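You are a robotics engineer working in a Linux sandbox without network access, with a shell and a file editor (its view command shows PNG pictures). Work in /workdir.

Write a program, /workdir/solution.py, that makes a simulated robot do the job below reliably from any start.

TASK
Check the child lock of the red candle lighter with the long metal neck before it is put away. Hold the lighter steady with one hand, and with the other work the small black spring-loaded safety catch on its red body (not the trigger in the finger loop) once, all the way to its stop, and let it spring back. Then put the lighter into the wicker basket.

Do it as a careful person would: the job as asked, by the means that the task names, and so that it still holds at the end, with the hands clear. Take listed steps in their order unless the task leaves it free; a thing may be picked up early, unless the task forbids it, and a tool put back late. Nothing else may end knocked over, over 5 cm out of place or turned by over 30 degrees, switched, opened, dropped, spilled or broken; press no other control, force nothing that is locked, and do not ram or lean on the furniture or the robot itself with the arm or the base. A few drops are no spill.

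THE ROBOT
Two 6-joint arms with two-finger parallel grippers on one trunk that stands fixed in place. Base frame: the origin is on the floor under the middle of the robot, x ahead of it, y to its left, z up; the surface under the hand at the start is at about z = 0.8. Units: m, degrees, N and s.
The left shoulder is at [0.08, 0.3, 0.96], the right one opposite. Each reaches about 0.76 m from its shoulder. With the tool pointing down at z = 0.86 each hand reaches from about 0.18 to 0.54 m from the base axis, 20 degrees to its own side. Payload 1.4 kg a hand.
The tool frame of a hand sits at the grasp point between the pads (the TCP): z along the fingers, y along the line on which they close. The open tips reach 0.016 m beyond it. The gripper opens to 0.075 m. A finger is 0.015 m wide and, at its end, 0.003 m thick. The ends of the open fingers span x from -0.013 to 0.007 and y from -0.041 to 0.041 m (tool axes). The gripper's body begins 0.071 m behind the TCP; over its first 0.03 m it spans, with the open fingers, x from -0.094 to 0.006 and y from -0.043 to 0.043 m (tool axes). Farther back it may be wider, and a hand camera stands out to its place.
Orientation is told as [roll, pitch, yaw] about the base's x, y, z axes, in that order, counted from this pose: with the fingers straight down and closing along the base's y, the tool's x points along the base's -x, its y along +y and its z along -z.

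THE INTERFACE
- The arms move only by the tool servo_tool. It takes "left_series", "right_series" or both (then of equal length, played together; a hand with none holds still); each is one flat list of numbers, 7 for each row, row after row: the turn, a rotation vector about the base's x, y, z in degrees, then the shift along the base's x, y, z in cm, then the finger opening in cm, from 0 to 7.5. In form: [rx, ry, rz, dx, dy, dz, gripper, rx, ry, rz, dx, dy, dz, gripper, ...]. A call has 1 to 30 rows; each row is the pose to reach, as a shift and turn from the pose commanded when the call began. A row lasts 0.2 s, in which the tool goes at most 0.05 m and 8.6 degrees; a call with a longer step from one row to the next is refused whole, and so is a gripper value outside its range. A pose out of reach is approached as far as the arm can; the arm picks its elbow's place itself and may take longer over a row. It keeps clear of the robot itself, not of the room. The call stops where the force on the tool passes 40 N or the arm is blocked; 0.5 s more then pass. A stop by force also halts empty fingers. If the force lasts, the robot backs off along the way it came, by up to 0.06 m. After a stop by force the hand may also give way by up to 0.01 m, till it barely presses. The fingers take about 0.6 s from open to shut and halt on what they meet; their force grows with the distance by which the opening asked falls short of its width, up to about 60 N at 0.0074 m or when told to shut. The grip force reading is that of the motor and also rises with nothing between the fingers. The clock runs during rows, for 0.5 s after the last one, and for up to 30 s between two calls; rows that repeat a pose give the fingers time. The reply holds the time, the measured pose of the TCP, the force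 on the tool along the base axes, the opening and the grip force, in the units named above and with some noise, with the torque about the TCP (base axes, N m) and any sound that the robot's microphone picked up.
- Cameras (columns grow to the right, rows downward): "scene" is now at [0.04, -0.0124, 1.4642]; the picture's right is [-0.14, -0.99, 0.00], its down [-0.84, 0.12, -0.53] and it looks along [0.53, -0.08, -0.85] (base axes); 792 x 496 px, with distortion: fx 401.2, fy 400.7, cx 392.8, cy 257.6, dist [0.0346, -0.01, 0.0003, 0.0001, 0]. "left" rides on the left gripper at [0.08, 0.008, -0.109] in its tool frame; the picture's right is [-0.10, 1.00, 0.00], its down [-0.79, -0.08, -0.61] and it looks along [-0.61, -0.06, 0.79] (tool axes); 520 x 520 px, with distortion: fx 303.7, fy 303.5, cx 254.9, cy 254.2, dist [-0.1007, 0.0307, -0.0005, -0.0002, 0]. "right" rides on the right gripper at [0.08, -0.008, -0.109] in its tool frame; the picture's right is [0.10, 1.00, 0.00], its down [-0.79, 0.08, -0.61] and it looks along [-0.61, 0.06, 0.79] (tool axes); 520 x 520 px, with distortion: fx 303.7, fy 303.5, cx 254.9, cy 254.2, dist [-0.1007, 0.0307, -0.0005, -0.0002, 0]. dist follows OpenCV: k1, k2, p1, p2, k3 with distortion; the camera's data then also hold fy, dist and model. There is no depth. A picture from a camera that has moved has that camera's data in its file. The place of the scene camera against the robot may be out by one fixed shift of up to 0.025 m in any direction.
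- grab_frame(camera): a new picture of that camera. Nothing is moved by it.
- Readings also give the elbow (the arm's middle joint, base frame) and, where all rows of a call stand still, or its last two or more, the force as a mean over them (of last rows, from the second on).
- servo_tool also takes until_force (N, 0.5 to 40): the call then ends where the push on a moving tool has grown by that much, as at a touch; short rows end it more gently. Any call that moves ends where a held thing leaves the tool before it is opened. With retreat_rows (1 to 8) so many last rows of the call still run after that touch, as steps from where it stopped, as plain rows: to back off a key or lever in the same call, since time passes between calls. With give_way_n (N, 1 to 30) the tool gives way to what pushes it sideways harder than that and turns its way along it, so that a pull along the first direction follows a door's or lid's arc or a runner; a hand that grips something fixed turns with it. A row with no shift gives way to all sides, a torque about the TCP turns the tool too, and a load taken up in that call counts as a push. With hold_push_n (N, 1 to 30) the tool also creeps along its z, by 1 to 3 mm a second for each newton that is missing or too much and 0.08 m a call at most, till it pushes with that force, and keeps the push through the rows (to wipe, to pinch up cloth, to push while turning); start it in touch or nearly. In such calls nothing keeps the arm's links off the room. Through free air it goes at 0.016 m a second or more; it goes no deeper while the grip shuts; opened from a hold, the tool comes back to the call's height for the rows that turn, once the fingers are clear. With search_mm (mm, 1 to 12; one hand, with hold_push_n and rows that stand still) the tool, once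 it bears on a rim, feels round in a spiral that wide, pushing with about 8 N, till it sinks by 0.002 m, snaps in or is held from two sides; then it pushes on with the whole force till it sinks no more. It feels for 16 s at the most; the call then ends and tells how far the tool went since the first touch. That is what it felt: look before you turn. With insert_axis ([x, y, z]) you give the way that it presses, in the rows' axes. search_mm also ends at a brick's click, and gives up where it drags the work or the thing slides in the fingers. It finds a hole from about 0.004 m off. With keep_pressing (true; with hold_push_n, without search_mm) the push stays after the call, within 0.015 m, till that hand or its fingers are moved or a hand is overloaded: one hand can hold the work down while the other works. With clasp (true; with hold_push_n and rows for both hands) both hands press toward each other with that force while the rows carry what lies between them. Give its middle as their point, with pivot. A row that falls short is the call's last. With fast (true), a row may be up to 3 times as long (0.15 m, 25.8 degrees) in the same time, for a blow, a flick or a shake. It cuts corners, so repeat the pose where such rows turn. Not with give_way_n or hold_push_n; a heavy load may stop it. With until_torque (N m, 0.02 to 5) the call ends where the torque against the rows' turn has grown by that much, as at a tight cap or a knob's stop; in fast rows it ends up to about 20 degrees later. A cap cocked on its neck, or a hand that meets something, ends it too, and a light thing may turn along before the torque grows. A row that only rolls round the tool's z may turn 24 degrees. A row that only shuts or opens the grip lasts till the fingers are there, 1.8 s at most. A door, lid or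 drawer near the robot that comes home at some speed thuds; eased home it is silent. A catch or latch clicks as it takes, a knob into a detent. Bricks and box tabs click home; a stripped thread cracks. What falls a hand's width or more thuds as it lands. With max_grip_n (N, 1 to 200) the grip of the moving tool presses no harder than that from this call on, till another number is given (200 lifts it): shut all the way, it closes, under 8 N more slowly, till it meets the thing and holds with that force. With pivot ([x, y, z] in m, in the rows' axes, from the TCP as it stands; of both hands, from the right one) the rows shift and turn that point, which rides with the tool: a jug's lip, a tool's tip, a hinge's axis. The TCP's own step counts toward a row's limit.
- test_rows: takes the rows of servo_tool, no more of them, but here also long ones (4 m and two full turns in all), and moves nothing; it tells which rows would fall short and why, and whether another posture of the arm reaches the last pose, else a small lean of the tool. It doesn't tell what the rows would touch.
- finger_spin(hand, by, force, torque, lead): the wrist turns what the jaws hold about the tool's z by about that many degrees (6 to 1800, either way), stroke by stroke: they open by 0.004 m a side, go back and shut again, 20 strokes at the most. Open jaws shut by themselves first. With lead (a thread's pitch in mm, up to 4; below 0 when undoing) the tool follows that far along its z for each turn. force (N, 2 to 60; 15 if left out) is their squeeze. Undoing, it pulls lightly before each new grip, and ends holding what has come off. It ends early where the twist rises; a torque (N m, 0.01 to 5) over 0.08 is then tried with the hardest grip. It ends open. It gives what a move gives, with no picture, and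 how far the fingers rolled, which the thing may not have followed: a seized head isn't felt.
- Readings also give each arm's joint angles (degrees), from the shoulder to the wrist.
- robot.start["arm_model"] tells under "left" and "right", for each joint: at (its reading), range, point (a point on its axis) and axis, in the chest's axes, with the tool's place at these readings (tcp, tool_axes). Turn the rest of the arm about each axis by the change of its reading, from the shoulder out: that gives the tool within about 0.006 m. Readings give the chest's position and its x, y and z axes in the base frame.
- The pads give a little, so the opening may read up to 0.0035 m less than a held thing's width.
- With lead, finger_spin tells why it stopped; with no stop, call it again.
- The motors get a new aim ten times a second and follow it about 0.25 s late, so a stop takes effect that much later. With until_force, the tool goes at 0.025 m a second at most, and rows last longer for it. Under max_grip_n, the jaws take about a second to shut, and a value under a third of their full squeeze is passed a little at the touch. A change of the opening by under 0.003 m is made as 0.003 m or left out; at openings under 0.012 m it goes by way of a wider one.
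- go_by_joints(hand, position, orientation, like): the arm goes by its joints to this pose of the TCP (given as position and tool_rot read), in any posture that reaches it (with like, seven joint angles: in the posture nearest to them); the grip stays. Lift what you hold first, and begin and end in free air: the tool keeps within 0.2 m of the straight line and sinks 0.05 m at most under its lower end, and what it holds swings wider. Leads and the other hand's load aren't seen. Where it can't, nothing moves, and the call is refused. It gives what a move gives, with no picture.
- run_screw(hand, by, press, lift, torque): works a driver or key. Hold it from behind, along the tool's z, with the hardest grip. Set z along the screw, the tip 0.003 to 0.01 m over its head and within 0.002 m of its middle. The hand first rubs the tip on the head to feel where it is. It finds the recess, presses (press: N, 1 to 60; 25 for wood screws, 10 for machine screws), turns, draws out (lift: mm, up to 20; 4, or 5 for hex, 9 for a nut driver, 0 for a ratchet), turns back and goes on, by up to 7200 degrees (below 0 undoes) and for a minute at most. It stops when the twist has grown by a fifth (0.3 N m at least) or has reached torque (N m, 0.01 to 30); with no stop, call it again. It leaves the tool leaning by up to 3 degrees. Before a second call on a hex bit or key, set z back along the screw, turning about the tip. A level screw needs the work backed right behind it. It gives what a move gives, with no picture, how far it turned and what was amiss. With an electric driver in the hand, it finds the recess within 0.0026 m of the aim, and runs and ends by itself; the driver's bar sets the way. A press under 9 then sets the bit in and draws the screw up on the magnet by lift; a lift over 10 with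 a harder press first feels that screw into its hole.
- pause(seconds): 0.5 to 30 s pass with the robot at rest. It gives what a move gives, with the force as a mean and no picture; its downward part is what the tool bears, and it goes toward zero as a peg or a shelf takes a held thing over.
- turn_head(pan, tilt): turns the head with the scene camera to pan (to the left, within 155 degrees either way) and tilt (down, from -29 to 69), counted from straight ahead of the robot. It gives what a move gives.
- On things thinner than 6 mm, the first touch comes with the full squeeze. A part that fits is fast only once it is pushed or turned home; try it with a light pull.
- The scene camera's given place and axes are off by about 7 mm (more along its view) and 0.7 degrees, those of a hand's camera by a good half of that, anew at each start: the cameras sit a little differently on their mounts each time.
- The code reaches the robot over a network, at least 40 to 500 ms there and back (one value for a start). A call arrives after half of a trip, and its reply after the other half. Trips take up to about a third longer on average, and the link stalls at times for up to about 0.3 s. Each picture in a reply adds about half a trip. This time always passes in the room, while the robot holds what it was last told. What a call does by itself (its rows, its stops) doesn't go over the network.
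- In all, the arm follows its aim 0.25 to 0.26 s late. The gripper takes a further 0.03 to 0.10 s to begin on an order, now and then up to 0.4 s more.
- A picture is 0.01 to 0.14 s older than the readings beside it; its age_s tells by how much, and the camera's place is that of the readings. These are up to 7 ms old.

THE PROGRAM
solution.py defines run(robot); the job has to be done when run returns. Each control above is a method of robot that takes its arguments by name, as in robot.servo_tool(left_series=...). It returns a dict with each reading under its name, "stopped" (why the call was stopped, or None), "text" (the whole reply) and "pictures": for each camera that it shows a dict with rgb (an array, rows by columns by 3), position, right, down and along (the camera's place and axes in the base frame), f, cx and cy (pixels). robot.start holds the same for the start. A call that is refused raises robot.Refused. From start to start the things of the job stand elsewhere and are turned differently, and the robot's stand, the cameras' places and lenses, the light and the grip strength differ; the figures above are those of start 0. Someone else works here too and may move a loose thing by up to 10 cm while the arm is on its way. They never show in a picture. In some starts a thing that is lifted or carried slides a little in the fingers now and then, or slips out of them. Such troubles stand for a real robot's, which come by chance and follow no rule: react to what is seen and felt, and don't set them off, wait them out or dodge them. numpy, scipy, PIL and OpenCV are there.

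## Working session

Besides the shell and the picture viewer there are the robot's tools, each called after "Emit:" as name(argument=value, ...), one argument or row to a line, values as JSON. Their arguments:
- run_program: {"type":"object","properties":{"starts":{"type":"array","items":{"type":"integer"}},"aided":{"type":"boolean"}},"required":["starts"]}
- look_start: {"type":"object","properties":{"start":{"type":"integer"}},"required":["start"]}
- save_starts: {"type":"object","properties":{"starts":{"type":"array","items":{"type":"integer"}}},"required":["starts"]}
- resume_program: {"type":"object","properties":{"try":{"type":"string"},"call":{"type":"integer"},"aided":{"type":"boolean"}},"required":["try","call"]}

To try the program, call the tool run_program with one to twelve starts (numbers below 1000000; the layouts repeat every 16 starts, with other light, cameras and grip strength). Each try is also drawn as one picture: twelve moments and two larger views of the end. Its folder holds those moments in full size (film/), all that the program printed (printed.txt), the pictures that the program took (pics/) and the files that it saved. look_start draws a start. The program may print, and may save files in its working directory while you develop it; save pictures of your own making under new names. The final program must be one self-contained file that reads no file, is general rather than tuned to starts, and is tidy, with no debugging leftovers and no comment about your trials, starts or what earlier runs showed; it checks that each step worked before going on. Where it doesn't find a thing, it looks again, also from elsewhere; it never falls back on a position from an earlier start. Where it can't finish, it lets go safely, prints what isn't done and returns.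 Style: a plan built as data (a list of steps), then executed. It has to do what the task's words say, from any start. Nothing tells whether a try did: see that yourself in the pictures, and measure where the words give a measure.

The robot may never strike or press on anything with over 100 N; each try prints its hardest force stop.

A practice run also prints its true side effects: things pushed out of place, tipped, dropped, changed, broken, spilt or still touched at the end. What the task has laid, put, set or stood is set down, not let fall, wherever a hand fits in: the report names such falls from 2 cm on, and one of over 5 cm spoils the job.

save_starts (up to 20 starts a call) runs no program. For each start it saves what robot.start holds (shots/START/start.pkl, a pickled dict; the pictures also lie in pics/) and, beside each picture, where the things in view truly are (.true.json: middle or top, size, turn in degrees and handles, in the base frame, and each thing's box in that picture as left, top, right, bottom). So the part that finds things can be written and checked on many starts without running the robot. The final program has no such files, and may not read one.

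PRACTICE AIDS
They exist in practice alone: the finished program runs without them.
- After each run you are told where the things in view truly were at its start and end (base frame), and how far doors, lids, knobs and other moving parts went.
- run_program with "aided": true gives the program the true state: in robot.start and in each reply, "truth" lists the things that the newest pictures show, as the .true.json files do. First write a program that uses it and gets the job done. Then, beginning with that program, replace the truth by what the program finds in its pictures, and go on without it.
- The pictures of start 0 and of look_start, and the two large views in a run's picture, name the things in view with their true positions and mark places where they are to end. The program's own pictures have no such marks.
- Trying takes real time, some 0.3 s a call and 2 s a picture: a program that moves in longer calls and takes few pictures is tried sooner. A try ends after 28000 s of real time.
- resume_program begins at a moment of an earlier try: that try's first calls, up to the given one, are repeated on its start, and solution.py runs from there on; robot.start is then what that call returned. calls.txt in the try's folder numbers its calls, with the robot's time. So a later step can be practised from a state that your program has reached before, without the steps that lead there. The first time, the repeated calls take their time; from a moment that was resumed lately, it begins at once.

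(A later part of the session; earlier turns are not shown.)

Emit:
run_program(
  starts=[9,12,13,14,15,22],
  aided=true,
)

```text
start 9: the program ran to its end; ended at 155 s after 95 calls; force stops 0; side effects: none; picture: runs/017_start9/film.png
truly, at the start (base frame, m): candle lighter middle [0.329, 0.087, 0.81], turned -98.0 degrees; lighter safety button middle [0.349, 0.134, 0.823], slid to -0.0 (shut 0.0, open 0.012); wicker basket middle [0.575, -0.038, 0.865], turned -88.0 degrees; candle snuffer middle [0.402, -0.45, 0.824], turned 0.0 degrees; lighter trigger middle [0.328, 0.138, 0.81], slid to -0.0 (shut 0.0, open 0.008); sponge middle [0.57, -0.37, 0.816]; stylus middle [0.593, 0.37, 0.805], turned 8.0 degrees; first table drawer middle [0.454, 0.367, 0.682], slid to 0.0 (shut 0.0, open 0.34); second table drawer middle [0.454, -0.105, 0.682], slid to 0.0 (shut 0.0, open 0.34); drinking glass middle [0.55, -0.55, 0.855], turned 0.0 degrees; lid middle [0.58, 0.55, 0.848], turned -80.0 degrees; clay mask jar middle [0.58, 0.55, 0.825], turned -80.0 degrees; makeup brush middle [0.64, 0.465, 0.816], turned 4.0 degrees; screw-top bubble bath bottle middle [0.74, -0.32, 0.891], turned -90.0 degrees; third table drawer middle [0.454, -0.577, 0.682], slid to 0.0 (shut 0.0, open 0.34); lid middle [0.74, -0.32, 0.978], turned -90.0 degrees
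truly, at the end (base frame, m): candle lighter middle [0.582, -0.042, 0.818], turned -88.0 degrees; lighter safety button middle [0.593, 0.007, 0.831], slid to -0.0 (shut 0.0, open 0.012); wicker basket middle [0.575, -0.038, 0.865], turned -88.0 degrees; candle snuffer middle [0.402, -0.45, 0.824], turned 0.0 degrees; sponge middle [0.57, -0.37, 0.816]; first table drawer middle [0.454, 0.367, 0.682], slid to 0.0 (shut 0.0, open 0.34); stylus middle [0.593, 0.37, 0.805], turned 8.0 degrees; drinking glass middle [0.55, -0.55, 0.855], turned 0.0 degrees; lid middle [0.58, 0.55, 0.848], turned -80.0 degrees; second table drawer middle [0.454, -0.105, 0.682], slid to 0.0 (shut 0.0, open 0.34); third table drawer middle [0.454, -0.577, 0.682], slid to 0.0 (shut 0.0, open 0.34); makeup brush middle [0.64, 0.465, 0.816], turned 4.0 degrees; lid middle [0.74, -0.32, 0.978], turned -90.0 degrees; screw-top bubble bath bottle middle [0.74, -0.32, 0.891], turned -90.0 degrees; lighter trigger middle [0.571, 0.008, 0.818], slid to -0.0 (shut 0.0, open 0.008)
truly, parts that move: lighter safety button slides from 0 (shut) to 12 (open) mm: -0 at the start, -0 to 12 on the way, -0 at the end; lighter trigger slides from 0 (shut) to 8 (open) mm: -0 at the start, -0 to -0 on the way, -0 at the end; first table drawer slides from 0 (shut) to 340 (open) mm: 0 at the start, 0 to 0 on the way, 0 at the end; second table drawer slides from 0 (shut) to 340 (open) mm: 0 at the start, 0 to 0 on the way, 0 at the end; third table drawer slides from 0 (shut) to 340 (open) mm: 0 at the start, 0 to 0 on the way, 0 at the end
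      STOP 54 stopped in row 3 (right hand): the held thing left the tool; the comma
Trouble in 'pick the lighter up': the lighter has slipped out of the fingers
      STOP 68 stopped in row 4 (right hand): the held thing left the tool; the comma
Trouble in 'carry it over the basket': the lighter has slipped out of the fingers
Done.

start 12: the program ran to its end; ended at 105 s after 72 calls; force stops 0; side effects: none; picture: runs/017_start12/film.png
truly, at the start (base frame, m): candle lighter middle [0.384, 0.028, 0.81], turned -77.0 degrees; lighter safety button middle [0.386, 0.079, 0.823], slid to -0.0 (shut 0.0, open 0.012); wicker basket middle [0.649, -0.136, 0.865], turned 92.0 degrees; stylus middle [0.593, 0.32, 0.805], turned 8.0 degrees; first table drawer middle [0.454, 0.317, 0.682], slid to 0.0 (shut 0.0, open 0.34); candle snuffer middle [0.402, -0.5, 0.824], turned 0.0 degrees; sponge middle [0.57, -0.42, 0.816]; lighter trigger middle [0.364, 0.075, 0.81], slid to -0.0 (shut 0.0, open 0.008); second table drawer middle [0.454, -0.155, 0.682], slid to 0.0 (shut 0.0, open 0.34); lid middle [0.58, 0.5, 0.848], turned -80.0 degrees; clay mask jar middle [0.58, 0.5, 0.825], turned -80.0 degrees; makeup brush middle [0.64, 0.415, 0.816], turned 4.0 degrees; drinking glass middle [0.55, -0.6, 0.855], turned 0.0 degrees; screw-top bubble bath bottle middle [0.74, -0.37, 0.891], turned -90.0 degrees; lid middle [0.74, -0.37, 0.978], turned -90.0 degrees; third table drawer middle [0.454, -0.627, 0.682], slid to 0.0 (shut 0.0, open 0.34)
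truly, at the end (base frame, m): candle lighter middle [0.676, -0.138, 0.818], turned -84.0 degrees; lighter safety button middle [0.684, -0.088, 0.831], slid to -0.0 (shut 0.0, open 0.012); wicker basket middle [0.649, -0.136, 0.865], turned 92.0 degrees; candle snuffer middle [0.402, -0.5, 0.824], turned 0.0 degrees; first table drawer middle [0.454, 0.317, 0.682], slid to 0.0 (shut 0.0, open 0.34); sponge middle [0.57, -0.42, 0.816]; stylus middle [0.593, 0.32, 0.805], turned 8.0 degrees; lid middle [0.58, 0.5, 0.848], turned -80.0 degrees; second table drawer middle [0.454, -0.155, 0.682], slid to 0.0 (shut 0.0, open 0.34); drinking glass middle [0.55, -0.6, 0.855], turned 0.0 degrees; makeup brush middle [0.64, 0.415, 0.816], turned 4.0 degrees; lid middle [0.74, -0.37, 0.978], turned -90.0 degrees; third table drawer middle [0.454, -0.627, 0.682], slid to 0.0 (shut 0.0, open 0.34); screw-top bubble bath bottle middle [0.74, -0.37, 0.891], turned -90.0 degrees; lighter trigger middle [0.661, -0.089, 0.818], slid to -0.0 (shut 0.0, open 0.008)
truly, parts that move: lighter safety button slides from 0 (shut) to 12 (open) mm: -0 at the start, -0 to 12 on the way, -0 at the end; first table drawer slides from 0 (shut) to 340 (open) mm: 0 at the start, 0 to 0 on the way, 0 at the end; lighter trigger slides from 0 (shut) to 8 (open) mm: -0 at the start, -0 to -0 on the way, -0 at the end; second table drawer slides from 0 (shut) to 340 (open) mm: 0 at the start, 0 to 0 on the way, 0 at the end; third table drawer slides from 0 (shut) to 340 (open) mm: 0 at the start, 0 to 0 on the way, 0 at the end
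      STOP 44 stopped in row 6 (right hand): the held thing left the tool; the comma
Trouble in 'carry it over the basket': the lighter has slipped out of the fingers
Done.

start 13: the program ran to its end; ended at 89 s after 54 calls; force stops 0; side effects: none; picture: runs/017_start13/film.png
truly, at the start (base frame, m): candle lighter middle [0.327, -0.027, 0.81], turned -109.0 degrees; lighter safety button middle [0.355, 0.016, 0.823], slid to -0.0 (shut 0.0, open 0.012); wicker basket middle [0.62, -0.02, 0.865], turned 90.0 degrees; candle snuffer middle [0.402, -0.45, 0.824], turned 0.0 degrees; sponge middle [0.57, -0.37, 0.816]; first table drawer middle [0.454, 0.367, 0.682], slid to 0.0 (shut 0.0, open 0.34); stylus middle [0.593, 0.37, 0.805], turned 8.0 degrees; second table drawer middle [0.454, -0.105, 0.682], slid to 0.0 (shut 0.0, open 0.34); lighter trigger middle [0.334, 0.024, 0.81], slid to -0.0 (shut 0.0, open 0.008); drinking glass middle [0.55, -0.55, 0.855], turned 0.0 degrees; lid middle [0.58, 0.55, 0.848], turned -80.0 degrees; clay mask jar middle [0.58, 0.55, 0.825], turned -80.0 degrees; makeup brush middle [0.64, 0.465, 0.816], turned 4.0 degrees; screw-top bubble bath bottle middle [0.74, -0.32, 0.891], turned -90.0 degrees; third table drawer middle [0.454, -0.577, 0.682], slid to 0.0 (shut 0.0, open 0.34); lid middle [0.74, -0.32, 0.978], turned -90.0 degrees
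truly, at the end (base frame, m): candle lighter middle [0.643, -0.024, 0.818], turned -91.0 degrees; lighter safety button middle [0.657, 0.025, 0.831], slid to -0.0 (shut 0.0, open 0.012); wicker basket middle [0.62, -0.02, 0.865], turned 90.0 degrees; candle snuffer middle [0.402, -0.45, 0.824], turned 0.0 degrees; sponge middle [0.57, -0.37, 0.816]; first table drawer middle [0.454, 0.367, 0.682], slid to 0.0 (shut 0.0, open 0.34); stylus middle [0.593, 0.37, 0.805], turned 8.0 degrees; drinking glass middle [0.55, -0.55, 0.855], turned 0.0 degrees; lid middle [0.58, 0.55, 0.848], turned -80.0 degrees; clay mask jar middle [0.58, 0.55, 0.825], turned -80.0 degrees; second table drawer middle [0.454, -0.105, 0.682], slid to 0.0 (shut 0.0, open 0.34); third table drawer middle [0.454, -0.577, 0.682], slid to 0.0 (shut 0.0, open 0.34); makeup brush middle [0.64, 0.465, 0.816], turned 4.0 degrees; lid middle [0.74, -0.32, 0.978], turned -90.0 degrees; screw-top bubble bath bottle middle [0.74, -0.32, 0.891], turned -90.0 degrees; lighter trigger middle [0.635, 0.027, 0.818], slid to -0.0 (shut 0.0, open 0.008)
truly, parts that move: lighter safety button slides from 0 (shut) to 12 (open) mm: -0 at the start, -0 to 12 on the way, -0 at the end; first table drawer slides from 0 (shut) to 340 (open) mm: 0 at the start, 0 to 0 on the way, 0 at the end; second table drawer slides from 0 (shut) to 340 (open) mm: 0 at the start, 0 to 0 on the way, 0 at the end; lighter trigger slides from 0 (shut) to 8 (open) mm: -0 at the start, -0 to -0 on the way, -0 at the end; third table drawer slides from 0 (shut) to 340 (open) mm: 0 at the start, 0 to 0 on the way, 0 at the end
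Done.

start 14: the program ran to its end; ended at 167 s after 90 calls; force stops 0; side effects: none; picture: runs/017_start14/film.png
truly, at the start (base frame, m): candle lighter middle [0.294, -0.037, 0.81], turned 101.0 degrees; lighter safety button middle [0.291, -0.087, 0.823], slid to -0.0 (shut 0.0, open 0.012); wicker basket middle [0.56, 0.013, 0.865], turned -180.0 degrees; candle snuffer middle [0.352, -0.4, 0.824], turned 0.0 degrees; sponge middle [0.52, -0.32, 0.816]; stylus middle [0.543, 0.42, 0.805], turned 8.0 degrees; drinking glass middle [0.5, -0.5, 0.855], turned 0.0 degrees; first table drawer middle [0.404, 0.417, 0.682], slid to 0.0 (shut 0.0, open 0.34); lighter trigger middle [0.313, -0.084, 0.81], slid to -0.0 (shut 0.0, open 0.008); screw-top bubble bath bottle middle [0.69, -0.27, 0.891], turned -90.0 degrees; third table drawer middle [0.404, -0.527, 0.682], slid to 0.0 (shut 0.0, open 0.34); lid middle [0.69, -0.27, 0.978], turned -90.0 degrees; makeup brush middle [0.59, 0.515, 0.816], turned 4.0 degrees; second table drawer middle [0.404, -0.055, 0.682], slid to 0.0 (shut 0.0, open 0.34); lid middle [0.53, 0.6, 0.848], turned -80.0 degrees; clay mask jar middle [0.53, 0.6, 0.825], turned -80.0 degrees
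truly, at the end (base frame, m): candle lighter middle [0.56, 0.002, 0.818], turned 35.0 degrees; lighter safety button middle [0.512, -0.016, 0.831], slid to -0.0 (shut 0.0, open 0.012); wicker basket middle [0.56, 0.013, 0.865], turned -180.0 degrees; candle snuffer middle [0.352, -0.4, 0.824], turned 0.0 degrees; sponge middle [0.52, -0.32, 0.816]; drinking glass middle [0.5, -0.5, 0.855], turned 0.0 degrees; stylus middle [0.543, 0.42, 0.805], turned 8.0 degrees; first table drawer middle [0.404, 0.417, 0.682], slid to 0.0 (shut 0.0, open 0.34); third table drawer middle [0.404, -0.527, 0.682], slid to 0.0 (shut 0.0, open 0.34); lid middle [0.53, 0.6, 0.848], turned -80.0 degrees; clay mask jar middle [0.53, 0.6, 0.825], turned -80.0 degrees; makeup brush middle [0.59, 0.515, 0.816], turned 4.0 degrees; lid middle [0.69, -0.27, 0.978], turned -90.0 degrees; screw-top bubble bath bottle middle [0.69, -0.27, 0.891], turned -90.0 degrees; lighter trigger middle [0.523, -0.035, 0.818], slid to -0.0 (shut 0.0, open 0.008); second table drawer middle [0.404, -0.055, 0.682], slid to 0.0 (shut 0.0, open 0.34)
truly, parts that move: lighter safety button slides from 0 (shut) to 12 (open) mm: -0 at the start, -0 to 12 on the way, -0 at the end; first table drawer slides from 0 (shut) to 340 (open) mm: 0 at the start, 0 to 0 on the way, 0 at the end; lighter trigger slides from 0 (shut) to 8 (open) mm: -0 at the start, -0 to -0 on the way, -0 at the end; third table drawer slides from 0 (shut) to 340 (open) mm: 0 at the start, 0 to 0 on the way, 0 at the end; second table drawer slides from 0 (shut) to 340 (open) mm: 0 at the start, 0 to 0 on the way, 0 at the end; towel warmer door turns from 0 (shut) to 110 (open) degrees: 0 at the start, 0 to 0 on the way, 0 at the end
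Trouble in 'hold the lighter steady': the lighter isn't where it was last seen
Done.

start 15: the program ran to its end; ended at 100 s after 68 calls; force stops 0; side effects: none; picture: runs/017_start15/film.png
truly, at the start (base frame, m): candle lighter middle [0.245, -0.051, 0.81], turned 69.0 degrees; lighter safety button middle [0.216, -0.092, 0.823], slid to -0.0 (shut 0.0, open 0.012); wicker basket middle [0.54, -0.014, 0.865], turned -96.0 degrees; sponge middle [0.52, -0.37, 0.816]; candle snuffer middle [0.352, -0.45, 0.824], turned 0.0 degrees; stylus middle [0.543, 0.37, 0.805], turned 8.0 degrees; first table drawer middle [0.404, 0.367, 0.682], slid to 0.0 (shut 0.0, open 0.34); lighter trigger middle [0.236, -0.101, 0.81], slid to -0.0 (shut 0.0, open 0.008); drinking glass middle [0.5, -0.55, 0.855], turned 0.0 degrees; second table drawer middle [0.404, -0.105, 0.682], slid to 0.0 (shut 0.0, open 0.34); lid middle [0.53, 0.55, 0.848], turned -80.0 degrees; makeup brush middle [0.59, 0.465, 0.816], turned 4.0 degrees; clay mask jar middle [0.53, 0.55, 0.825], turned -80.0 degrees; screw-top bubble bath bottle middle [0.69, -0.32, 0.891], turned -90.0 degrees; lid middle [0.69, -0.32, 0.978], turned -90.0 degrees; third table drawer middle [0.404, -0.577, 0.682], slid to 0.0 (shut 0.0, open 0.34)
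truly, at the end (base frame, m): candle lighter middle [0.566, -0.022, 0.818], turned 89.0 degrees; lighter safety button middle [0.551, -0.071, 0.831], slid to -0.0 (shut 0.0, open 0.012); wicker basket middle [0.54, -0.014, 0.865], turned -96.0 degrees; candle snuffer middle [0.352, -0.45, 0.824], turned 0.0 degrees; sponge middle [0.52, -0.37, 0.816]; stylus middle [0.543, 0.37, 0.805], turned 8.0 degrees; first table drawer middle [0.404, 0.367, 0.682], slid to 0.0 (shut 0.0, open 0.34); drinking glass middle [0.5, -0.55, 0.855], turned 0.0 degrees; lid middle [0.53, 0.55, 0.848], turned -80.0 degrees; clay mask jar middle [0.53, 0.55, 0.825], turned -80.0 degrees; makeup brush middle [0.59, 0.465, 0.816], turned 4.0 degrees; second table drawer middle [0.404, -0.105, 0.682], slid to 0.0 (shut 0.0, open 0.34); lid middle [0.69, -0.32, 0.978], turned -90.0 degrees; third table drawer middle [0.404, -0.577, 0.682], slid to 0.0 (shut 0.0, open 0.34); screw-top bubble bath bottle middle [0.69, -0.32, 0.891], turned -90.0 degrees; lighter trigger middle [0.574, -0.073, 0.818], slid to -0.0 (shut 0.0, open 0.008)
truly, parts that move: lighter safety button slides from 0 (shut) to 12 (open) mm: -0 at the start, -0 to 12 on the way, -0 at the end; first table drawer slides from 0 (shut) to 340 (open) mm: 0 at the start, 0 to 0 on the way, 0 at the end; lighter trigger slides from 0 (shut) to 8 (open) mm: -0 at the start, -0 to -0 on the way, -0 at the end; second table drawer slides from 0 (shut) to 340 (open) mm: 0 at the start, 0 to 0 on the way, 0 at the end; third table drawer slides from 0 (shut) to 340 (open) mm: 0 at the start, 0 to 0 on the way, 0 at the end; towel warmer door turns from 0 (shut) to 110 (open) degrees: 0 at the start, 0 to 0 on the way, 0 at the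 end
Done.

start 22: the program ran to its end; ended at 80 s after 55 calls; force stops 0; side effects: none; picture: runs/017_start22/film.png
truly, at the start (base frame, m): candle lighter middle [0.358, -0.074, 0.81], turned 76.0 degrees; lighter safety button middle [0.334, -0.119, 0.823], slid to -0.0 (shut 0.0, open 0.012); wicker basket middle [0.617, -0.044, 0.865], turned 93.0 degrees; candle snuffer middle [0.452, -0.45, 0.824], turned 0.0 degrees; lighter trigger middle [0.355, -0.125, 0.81], slid to -0.0 (shut 0.0, open 0.008); sponge middle [0.62, -0.37, 0.816]; first table drawer middle [0.504, 0.367, 0.682], slid to 0.0 (shut 0.0, open 0.34); stylus middle [0.643, 0.37, 0.805], turned 8.0 degrees; second table drawer middle [0.504, -0.105, 0.682], slid to 0.0 (shut 0.0, open 0.34); drinking glass middle [0.6, -0.55, 0.855], turned 0.0 degrees; lid middle [0.63, 0.55, 0.848], turned -80.0 degrees; clay mask jar middle [0.63, 0.55, 0.825], turned -80.0 degrees; third table drawer middle [0.504, -0.577, 0.682], slid to 0.0 (shut 0.0, open 0.34); screw-top bubble bath bottle middle [0.79, -0.32, 0.891], turned -90.0 degrees; lid middle [0.79, -0.32, 0.978], turned -90.0 degrees
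truly, at the end (base frame, m): candle lighter middle [0.664, -0.051, 0.818], turned 95.0 degrees; lighter safety button middle [0.655, -0.101, 0.831], slid to -0.0 (shut 0.0, open 0.012); wicker basket middle [0.617, -0.044, 0.865], turned 93.0 degrees; candle snuffer middle [0.452, -0.45, 0.824], turned 0.0 degrees; first table drawer middle [0.504, 0.367, 0.682], slid to 0.0 (shut 0.0, open 0.34); sponge middle [0.62, -0.37, 0.816]; stylus middle [0.643, 0.37, 0.805], turned 8.0 degrees; drinking glass middle [0.6, -0.55, 0.855], turned 0.0 degrees; second table drawer middle [0.504, -0.105, 0.682], slid to 0.0 (shut 0.0, open 0.34); clay mask jar middle [0.63, 0.55, 0.825], turned -80.0 degrees; third table drawer middle [0.504, -0.577, 0.682], slid to 0.0 (shut 0.0, open 0.34); makeup brush middle [0.69, 0.465, 0.816], turned 4.0 degrees; lighter trigger middle [0.677, -0.1, 0.818], slid to -0.0 (shut 0.0, open 0.008)
truly, parts that move: lighter safety button slides from 0 (shut) to 12 (open) mm: -0 at the start, -0 to 12 on the way, -0 at the end; lighter trigger slides from 0 (shut) to 8 (open) mm: -0 at the start, -0 to -0 on the way, -0 at the end; first table drawer slides from 0 (shut) to 340 (open) mm: 0 at the start, 0 to 0 on the way, 0 at the end; second table drawer slides from 0 (shut) to 340 (open) mm: 0 at the start, 0 to 0 on the way, 0 at the end; third table drawer slides from 0 (shut) to 340 (open) mm: 0 at the start, 0 to 0 on the way, 0 at the end
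Done.
```

```bash
cd /workdir && ls && ls runs | tail -20 && wc -l src/*.py && cat dev/build.sh
```

```text
dev
pics
runs
shots
solution.py
src
start0
014_start0
014_start1
014_start2
014_start4
015_start0
015_start1
015_start4
015_start5
016_start10
016_start11
016_start5
016_start7
016_start8
016_start9
017_start12
017_start13
017_start14
017_start15
017_start22
017_start9
  162 src/10_head.py
    3 src/15_dbg.py
  251 src/20_vision.py
   88 src/22_basket.py
   10 src/23_table.py
  119 src/30_arm.py
  286 src/40_grasps.py
  113 src/50_motion.py
  390 src/60_job.py
   58 src/90_run.py
 1480 total
#!/bin/bash
cd /workdir
if [ "$1" = final ]; then cat src/*.py | grep -v '#D$' > solution.py; else cat src/*.py dev/harness.py > solution.py; fi
python -m pyflakes solution.py 2>/dev/null | head; python -c "import ast;ast.parse(open('/workdir/solution.py').read())"; wc -l solution.py
```

```bash
cd /workdir && cat src/10_head.py src/15_dbg.py src/20_vision.py
```

```text
"""Check the child lock of the candle lighter, then lay the lighter in the wicker basket.

One hand holds the lighter on the table by its neck. The other sets one fingertip behind the safety catch
and one in front of the body and closes, which slides the catch to its stop; it then opens, and the catch
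springs back. The lighter is taken by its neck, carried to the basket and set down on the basket's floor.
The scene camera finds the things; the hands' cameras steer the fingers and check each result.

Lengths are in metres and angles in radians, unless a name or a comment says otherwise.
"""
import collections
import functools
import itertools
from dataclasses import dataclass, replace
from typing import Callable

import cv2
import numpy as np
from scipy import ndimage
from scipy.optimize import least_squares
from scipy.spatial.distance import cdist
from scipy.spatial.transform import Rotation

HANDS = ("left", "right")
SIDE = {"left": 1, "right": -1}
UP = np.array([0.0, 0.0, 1.0])
TABLE_Z = 0.8
OPEN = 0.075
FINGERTIP = np.array([0.0058, 0.0, 0.0163])
FINGERTIP_HALF_THICKNESS = 0.002
# Cross-sections of a finger: tool z, the least tool x, and the thickness.
FINGER_SECTIONS = ((0.016, -0.004, 0.003), (0.0, -0.02, 0.007), (-0.02, -0.045, 0.016), (-0.048, -0.09, 0.026))

# The lighter's frame: origin where the neck leaves the body, x along the neck, z up, the loop at -y.
BODY_HALF = np.array([0.0517, 0.0133, 0.0105])
BODY_ROUNDING = 0.007
LOOP = np.array([[-57.1, -13.0, 0], [-50.6, -32.8, 0], [-46.3, -37.2, 0],
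                 [-10.6, -37.2, 0], [-6.3, -32.8, 0], [-2.2, -13.0, 0]]) / 1000
LOOP_RADIUS = 0.0022
NECK_LENGTH = 0.137
NECK_RADIUS = 0.004
CATCH_CENTRE = np.array([-0.033, 0.0, 0.0123])
CATCH_HALF = np.array([0.006, 0.0051, 0.0021])
CATCH_ROUNDING = 0.0011
CATCH_TRAVEL = 0.012
# The ways in which it can lie, as its roll about the neck and the neck's height; the first has the catch on top.
RESTS = ((0.0, 0.0105), (np.radians(160), 0.015), (np.radians(180), 0.0144), (np.radians(-90), 0.0133))

# Half length and half width of the basket's outside at the rim and at the foot.
BASKET_RIM = np.array([0.178, 0.122])
BASKET_FOOT = np.array([0.163, 0.104])
BASKET_HEIGHT = 0.13
BASKET_ROUNDING = 0.027
BASKET_WALL = 0.012
BASKET_FLOOR = 0.008


class Trouble(Exception):
    """A step did not have the result that the next one needs."""


class Blocked(Trouble):
    """A hand can't get to its work in the way that was chosen."""


# ---------------------------------------------------------------- geometry

def unit(vector):
    return np.asarray(vector, float) / np.linalg.norm(vector)


def turn(rotation_vector):
    return Rotation.from_rotvec(rotation_vector).as_matrix()


def turn_between(start, end):
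    return Rotation.from_matrix(end @ start.T).as_rotvec()


def wrap(angle, period=2 * np.pi):
    return (angle + period / 2) % period - period / 2


@dataclass(frozen=True)
class Pose:
    """A frame: its origin p and its axes, the columns of R."""
    p: np.ndarray
    R: np.ndarray

    @classmethod
    def level(cls, x, y, z, yaw):
        return cls(np.array([x, y, z], float), turn(UP * yaw))

    @property
    def yaw(self):
        return np.arctan2(self.R[1, 0], self.R[0, 0])

    def outer(self, points):
        return np.asarray(points) @ self.R.T + self.p

    def inner(self, points):
        return (np.asarray(points) - self.p) @ self.R

    def __matmul__(self, other):
        return Pose(self.R @ other.p + self.p, self.R @ other.R)

    def inverse(self):
        return Pose(-self.p @ self.R, self.R.T)

    def shifted(self, shift):
        return Pose(self.p + shift, self.R)

    def turned(self, rotation_vector, pivot):
        axes = turn(rotation_vector)
        return Pose(pivot + axes @ (self.p - pivot), axes @ self.R)

    def toward(self, other, share):
        return Pose(self.p + share * (other.p - self.p), turn(share * turn_between(self.R, other.R)) @ self.R)


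def box_distance(points, half, rounding):
    """Signed distance from points to a rounded box about the origin."""
    beyond = np.abs(points) - (half - rounding)
    return np.linalg.norm(np.maximum(beyond, 0), axis=-1) + np.minimum(beyond.max(-1), 0) - rounding


def red_parts_misses(origin, directions):
    """By how much rays in the lighter's frame pass outside its body and finger loop, or inside them."""
    from_middle = origin + [BODY_HALF[0], 0, 0]
    aim = -directions @ from_middle
    for reach in (0.056, 0.014, 0.0035):
        depths = aim[:, None] + reach * np.linspace(-1, 1, 9)
        distances = box_distance(from_middle + depths[..., None] * directions[:, None], BODY_HALF, BODY_ROUNDING)
        aim = depths[np.arange(len(aim)), distances.argmin(1)]
    corners = np.cross(directions, (LOOP - origin)[:, None])
    bars = np.diff(corners, axis=0)
    share = np.clip(-(corners[:-1] * bars).sum(-1) / np.maximum((bars ** 2).sum(-1), 1e-12), 0, 1)
    to_loop = np.linalg.norm(corners[:-1] + share[..., None] * bars, axis=-1).min(0) - LOOP_RADIUS
    return np.minimum(distances.min(1), to_loop)


def lying_frame(lighter):
    """The frame with the lighter's origin and heading whose z is up, whichever side the lighter lies on."""
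    return Pose.level(*lighter.p, lighter.yaw)


def at_rest(lighter, floor, rest):
    """The lighter with its place and heading kept, lying on a floor in one of the ways it can."""
    roll, height = rest
    return Pose(np.r_[lighter.p[:2], floor + height], turn(UP * lighter.yaw) @ turn([roll, 0, 0]))


def rest_of(lighter):
    """The way in which the lighter lies."""
    return min(RESTS, key=lambda rest: abs(wrap(rest[0] - np.arctan2(*lighter.R[2, 1:]))))


def basket_outside(points):
    """How far points in the basket's frame lie outside its wall, at their own height."""
    share = np.clip(points[..., 2:] / BASKET_HEIGHT, 0, 1)
    return box_distance(points[..., :2], BASKET_FOOT + share * (BASKET_RIM - BASKET_FOOT), BASKET_ROUNDING)


DBG_LEVEL = 1  #D
def DBG(*a, level=1):  #D
    if level <= DBG_LEVEL: print('   ', *a)  #D
# ---------------------------------------------------------------- vision

class View:
    """A picture with the camera that took it."""

    def __init__(self, picture, correction=Pose(np.zeros(3), np.eye(3))):
        self.rgb = picture["rgb"].astype(np.float32)
        axes = np.column_stack([picture[name] for name in ("right", "down", "along")])
        self.pose = correction @ Pose(np.array(picture["position"]), Rotation.from_matrix(axes).as_matrix())
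        self.matrix = np.array([[picture["f"], 0, picture["cx"]],
                                [0, picture.get("fy", picture["f"]), picture["cy"]], [0, 0, 1.0]])
        self.dist = np.array(picture.get("dist", np.zeros(5)), float)

    def project(self, points):
        """Pixels of points in the base frame; far outside the picture for those out of view."""
        local = self.pose.inner(points)
        x, y = np.moveaxis(local[..., :2] / np.maximum(local[..., 2:], 1e-6), -1, 0)
        k1, k2, p1, p2, k3 = self.dist
        r2 = np.minimum(x * x + y * y, 3.0)
        gain = 1 + r2 * (k1 + r2 * (k2 + r2 * k3))
        bent = np.stack([x * gain + 2 * p1 * x * y + p2 * (r2 + 2 * x * x),
                         y * gain + p1 * (r2 + 2 * y * y) + 2 * p2 * x * y], -1)
        return np.where(r2[..., None] < 3.0, bent * np.diag(self.matrix)[:2] + self.matrix[:2, 2], -1e3)

    def rays(self, pixels):
        """Unit directions in the base frame through pixels."""
        flat = cv2.undistortPoints(np.array(pixels, float).reshape(-1, 1, 2), self.matrix, self.dist)[:, 0]
        directions = np.c_[flat, np.ones(len(flat))] @ self.pose.R.T
        return directions / np.linalg.norm(directions, axis=1, keepdims=True)

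    def on_plane(self, pixels, height):
        directions = self.rays(pixels)
        return self.pose.p + directions * ((height - self.pose.p[2]) / directions[:, 2:])

    def balanced(self):
        """Red, green and blue, scaled so that the bright, nearly grey surfaces are white."""
        smooth = cv2.GaussianBlur(self.rgb, (0, 0), 0.7)
        colours = smooth[::4, ::4].reshape(-1, 3)
        grey = colours[(np.ptp(colours, axis=1) < 0.3 * colours.max(1)) & (colours.max(1) < 250)]
        bright = grey[grey.sum(1) >= np.percentile(grey.sum(1), 75)] if len(grey) else colours
        return np.moveaxis(smooth / np.maximum(np.median(bright, axis=0), 1), -1, 0)


def sample(image, pixels):
    """Values of a one-channel image at pixels, 0 outside it."""
    return ndimage.map_coordinates(image, [pixels[..., 1], pixels[..., 0]], order=1)


def find_fingertip(view, expected):
    """The pixel at the very end of the dark finger that points up the picture near the expected one."""
    left, top = np.round(expected).astype(int) - 30
    patch = cv2.GaussianBlur(view.rgb.max(2), (0, 0), 0.8)[top:top + 70, left:left + 60]
    finger, ground = np.percentile(patch, [5, 75])
    dark = patch < (finger + ground) / 2
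    labels, _ = ndimage.label(dark)
    bottom = labels[-1][labels[-1] > 0]
    if ground < 1.8 * finger or not len(bottom):
        return None
    shape = labels == np.bincount(bottom).argmax()
    first = np.argmax(shape.any(1))
    if not 6 < first < 54 or shape[first + 5].sum() > 18 or shape[first + 12].sum() > 28:
        return None
    cover = np.clip((ground - patch) / (ground - finger), 0, 1) * ndimage.binary_dilation(shape, iterations=2)
    end = cover[first - 2:first + 5]
    column = (end.sum(0) @ np.arange(60)) / end.sum()
    rows_covered = end[:, int(round(column)) - 1:int(round(column)) + 2].mean(1).sum()
    return np.array([left + column, top + first + 4.5 - rows_covered])


def mount_error(view, tool, gap):
    """How far the hand camera sits from its given place, in tool axes, told from the open fingertips."""
    tips = tool.outer([FINGERTIP + [0, side * (gap / 2 + FINGERTIP_HALF_THICKNESS), 0] for side in (-1, 1)])
    seen = [find_fingertip(view, pixel) for pixel in view.project(tips)]
    if any(pixel is None for pixel in seen):
        return None
    fit = least_squares(lambda shift: (view.project(tips - tool.R @ shift) - seen).ravel(), np.zeros(3), x_scale=1e-3)
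    return fit.x if np.abs(fit.fun).max() < 2.5 and np.linalg.norm(fit.x) < 0.015 else None


def finger_mask(view, tool, gap):
    """The pixels that a hand's own fingers may cover in its camera."""
    mask = np.zeros(view.rgb.shape[:2], np.uint8)
    for side, (near, far) in itertools.product((-1, 1), zip(FINGER_SECTIONS, FINGER_SECTIONS[1:])):
        corners = [[x, side * (gap / 2 + y), z] for z, back, thickness in (near, far)
                   for x in (0.0065, back) for y in (0, thickness)]
        cv2.fillConvexPoly(mask, cv2.convexHull(np.round(view.project(tool.outer(corners))).astype(np.int32)), 1)
    rail = view.project(tool.outer([[-0.01, -0.04, -0.05], [-0.01, 0.04, -0.05]]))
    mask[int(rail[:, 1].min()):] = 1
    return ndimage.binary_dilation(mask, iterations=3)


class RedParts:
    """What a view shows of dark red things: their mask, and sub-pixel points on their outline."""

    def __init__(self, view, hidden=None):
        red, green, blue = view.balanced()
        self.view = view
        self.hidden = np.zeros(red.shape, bool) if hidden is None else hidden
        self.brightness = red
        self.strength = np.clip(red + blue - 2 * green, 0, None)
        bluish = blue > 0.95 * green - 0.015
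        core = bluish & (red > 1.55 * green) & (red > 1.25 * blue) & (self.strength > 0.03 + 0.18 * red)
        fringe = bluish & (red > 1.18 * green) & (red > 1.08 * blue) & (self.strength > 0.015 + 0.15 * red)
        self.mask = ndimage.binary_propagation(ndimage.binary_opening(core, np.ones((2, 2))), mask=fringe)

    def outline(self, near):
        """Pixels where the red ends within the mask `near`, and the brightness just beyond each."""
        contours, _ = cv2.findContours((self.mask & near).astype(np.uint8), cv2.RETR_LIST, cv2.CHAIN_APPROX_NONE)
        if not contours:
            return np.zeros((0, 2)), np.zeros(0)
        pixels = np.vstack(contours)[:, 0].astype(float)
        soft = cv2.GaussianBlur(self.mask.astype(np.float32), (0, 0), 1.2)
        outward = -np.stack([sample(slope, pixels) for slope in np.gradient(soft)[::-1]], -1)
        outward /= np.maximum(np.linalg.norm(outward, axis=1, keepdims=True), 1e-6)
        steps = np.arange(-3.5, 3.6, 0.5)
        across = pixels[:, None] + steps[:, None] * outward[:, None]
        profile = sample(self.strength, across)
        inside, outside = profile[:, :8].max(1), profile[:, -3:].mean(1)
        level = (inside + outside) / 2
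        last = len(steps) - 1 - np.argmax(profile[:, ::-1] >= level[:, None], axis=1)
        rows, after = np.arange(len(pixels)), np.minimum(last + 1, len(steps) - 1)
        drop = np.maximum(profile[rows, last] - profile[rows, after], 1e-6)
        reach = steps[last] + 0.5 * np.clip((profile[rows, last] - level) / drop, 0, 1)
        free = sample((~self.hidden).astype(np.float32), across).min(1) > 0.99
        good = free & (outside < 0.45 * inside) & (last < after)
        beyond = sample(self.brightness, across[:, -1]) / np.maximum(sample(self.brightness, across[:, 3]), 1e-6)
        return (pixels + reach[:, None] * outward)[good], beyond[good]


@functools.lru_cache(maxsize=None)
def lighter_template(yaw, roll, cell):
    """A weight for each cell of a map about the body's middle: for it on the red parts, against it beside them."""
    offsets = np.arange(-26, 27) * cell
    cells = np.stack(np.broadcast_arrays(offsets[:, None], offsets[None, :], -10.0), -1).reshape(-1, 3)
    axes = turn(UP * yaw) @ turn([roll, 0, 0])
    misses = red_parts_misses(UP @ axes * 10 - [BODY_HALF[0], 0, 0], cells @ axes / 10).reshape(53, 53)
    template = np.where(misses < 0.002, 1.0, np.where((misses > 0.006) & (misses < 0.016), -0.6, 0.0))
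    return (template / (template > 0).sum()).astype(np.float32)


def rough_lighter_poses(red, floor, rests):
    """Poses, best first, at which the lighter's outline from above covers the red seen just over a floor."""
    cell = 0.003
    xs, ys = np.arange(0.10, 0.90, cell), np.arange(-0.50, 0.50, cell)
    grid = np.stack(np.broadcast_arrays(xs[:, None], ys[None, :], floor + BODY_HALF[2] + 0.002), -1)
    pixels = red.view.project(grid)
    open_view = sample((~red.hidden).astype(np.float32), pixels)
    evidence = (sample(red.mask.astype(np.float32), pixels) * 1.25 - 0.25) * open_view
    found = []
    for rest, yaw in itertools.product(rests, np.radians(np.arange(0, 360, 6))):
        score = cv2.filter2D(evidence, -1, lighter_template(yaw, rest[0], cell))
        middle = Pose.level(*grid[np.unravel_index(score.argmax(), score.shape)], yaw)
        found.append((score.max(), at_rest(middle.shifted(middle.R[:, 0] * BODY_HALF[0]), floor, rest)))
    found.sort(key=lambda item: -item[0])
    poses = []
    for score, pose in found:
        unlike = all(abs(wrap(pose.yaw - other.yaw)) > 0.6 or pose.p[2] != other.p[2] for other in poses)
        if score > max(0.25, 0.5 * found[0][0]) and unlike:
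            poses.append(pose)
    return poses[:2 * len(rests)]


@dataclass(frozen=True)
class Sighting:
    """The lighter as the view has it, the further turn that the camera truly has, and the pose that follows.

    `quality` is the share of the outline that fits; `support` also grows with the outline's length.
    """
    seen: Pose
    twist: np.ndarray
    pose: Pose
    quality: float
    support: float


def fit_lighter(red, guess, spreads, pivot):
    """Fits the outline of the red parts, allowing for a camera that is turned a little about the pivot.

    The spreads tell how far the guess's height, its yaw and the camera's turn may be off.
    """
    view = red.view
    box = np.array(list(itertools.product((-0.125, 0.02), (-0.06, 0.035), (-0.02, 0.02))))
    near = np.zeros(red.mask.shape, np.uint8)
    cv2.fillConvexPoly(near, cv2.convexHull(np.round(view.project(guess.outer(box))).astype(np.int32)), 1)
    pixels, beyond = red.outline(near > 0)
    if len(pixels) < 40:
        return Sighting(guess, np.zeros(3), guess, 0.0, 0.0)
    every = max(1, len(pixels) // 220)
    directions, on_light = view.rays(pixels[::every]), beyond[::every] > 0.8
    pixel_size = np.linalg.norm(guess.p - view.pose.p) / view.matrix[0, 0]

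    def poses_of(values):
        pose = Pose(guess.p + values[:3], turn(UP * values[3]) @ guess.R)
        return pose.turned(-values[4:], pivot), pose

    def misses(values):
        seen, _ = poses_of(values)
        return red_parts_misses(seen.inner(view.pose.p), directions @ seen.R) / pixel_size

    def residuals(values, tolerance):
        miss = misses(values) / tolerance
        priors = np.r_[values[2] / spreads[0], values[3] / spreads[1], values[4:] / spreads[2]]
        return np.r_[np.where(on_light, 0.5, 0.25) * miss / np.sqrt(1 + miss ** 2 / 2), priors]

    values = np.zeros(7)
    for tolerance in (6.0, 2.0, 0.7):
        values = least_squares(residuals, values, args=(tolerance,), x_scale=[1e-3] * 3 + [1e-2] * 4,
                               max_nfev=12, ftol=1e-3).x
    close = np.abs(misses(values)) < 0.85 + 0.0003 / pixel_size
    quality = np.average(close, weights=np.where(on_light, 1.0, 0.2))
    seen, pose = poses_of(values)
    return Sighting(seen, values[4:], pose, quality, quality ** 2 * len(pixels))


def best_sighting(red, guesses, spreads, pivot):
    """The best of the fits that start from these guesses, or None if none is good."""
    sightings = [fit_lighter(red, guess, spreads, pivot) for guess in guesses]
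    return max((one for one in sightings if one.quality > 0.6), key=lambda one: one.support, default=None)


def find_lighter(red, guesses):
    """The lighter's pose near one of these guesses in a view from afar, or None."""
    sighting = best_sighting(red, guesses, (0.001, 1.0, 0.001), red.view.pose.p)
    return sighting and sighting.pose


def red_share(red, lighter, along, across):
    """The share of red in what a view shows of a strip along the lighter; None if it shows too little."""
    strip = np.stack(np.broadcast_arrays(along[:, None], [-across, 0, across], 0.004), -1).reshape(-1, 3)
    pixels = red.view.project(lighter.outer(strip))
    showing = pixels[sample((~red.hidden).astype(np.float32), pixels) > 0.99]
    return sample(red.mask.astype(np.float32), showing).mean() if len(showing) > 9 else None


def shows_neck_at(red, lighter, along):
    """Whether a view agrees with this pose: red along the body, and none at this place on the neck."""
    body = red_share(red, lighter, np.r_[-0.095:-0.045:0.004, -0.02:-0.006:0.002], 0.007)
    neck = red_share(red, lighter, along + np.r_[0:0.02:0.002], 0.003)
    DBG('shows', body, neck)  #D
    return (body is None or body > 0.25) and (neck is None or neck < 0.25)


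def catch_travel(red, lighter):
    """How far the catch's front edge stands ahead of its place of rest, or None where it doesn't show."""
    rest, top = CATCH_CENTRE[0] + CATCH_HALF[0], CATCH_CENTRE[2] + CATCH_HALF[2] - CATCH_ROUNDING / 2
    along = np.arange(-0.009, rest - 0.005, -0.0002)
    points = np.stack(np.broadcast_arrays(along[:, None], np.linspace(-0.003, 0.003, 5), top), -1)
    profile = sample(red.strength, red.view.project(lighter.outer(points))).mean(1)
    level = profile[:20].max() / 2
    dark = np.nonzero((profile < level) & (np.arange(len(along)) > profile[:20].argmax()))[0]
    return along[dark[0]] - rest if level > 0.04 and len(dark) else None
```

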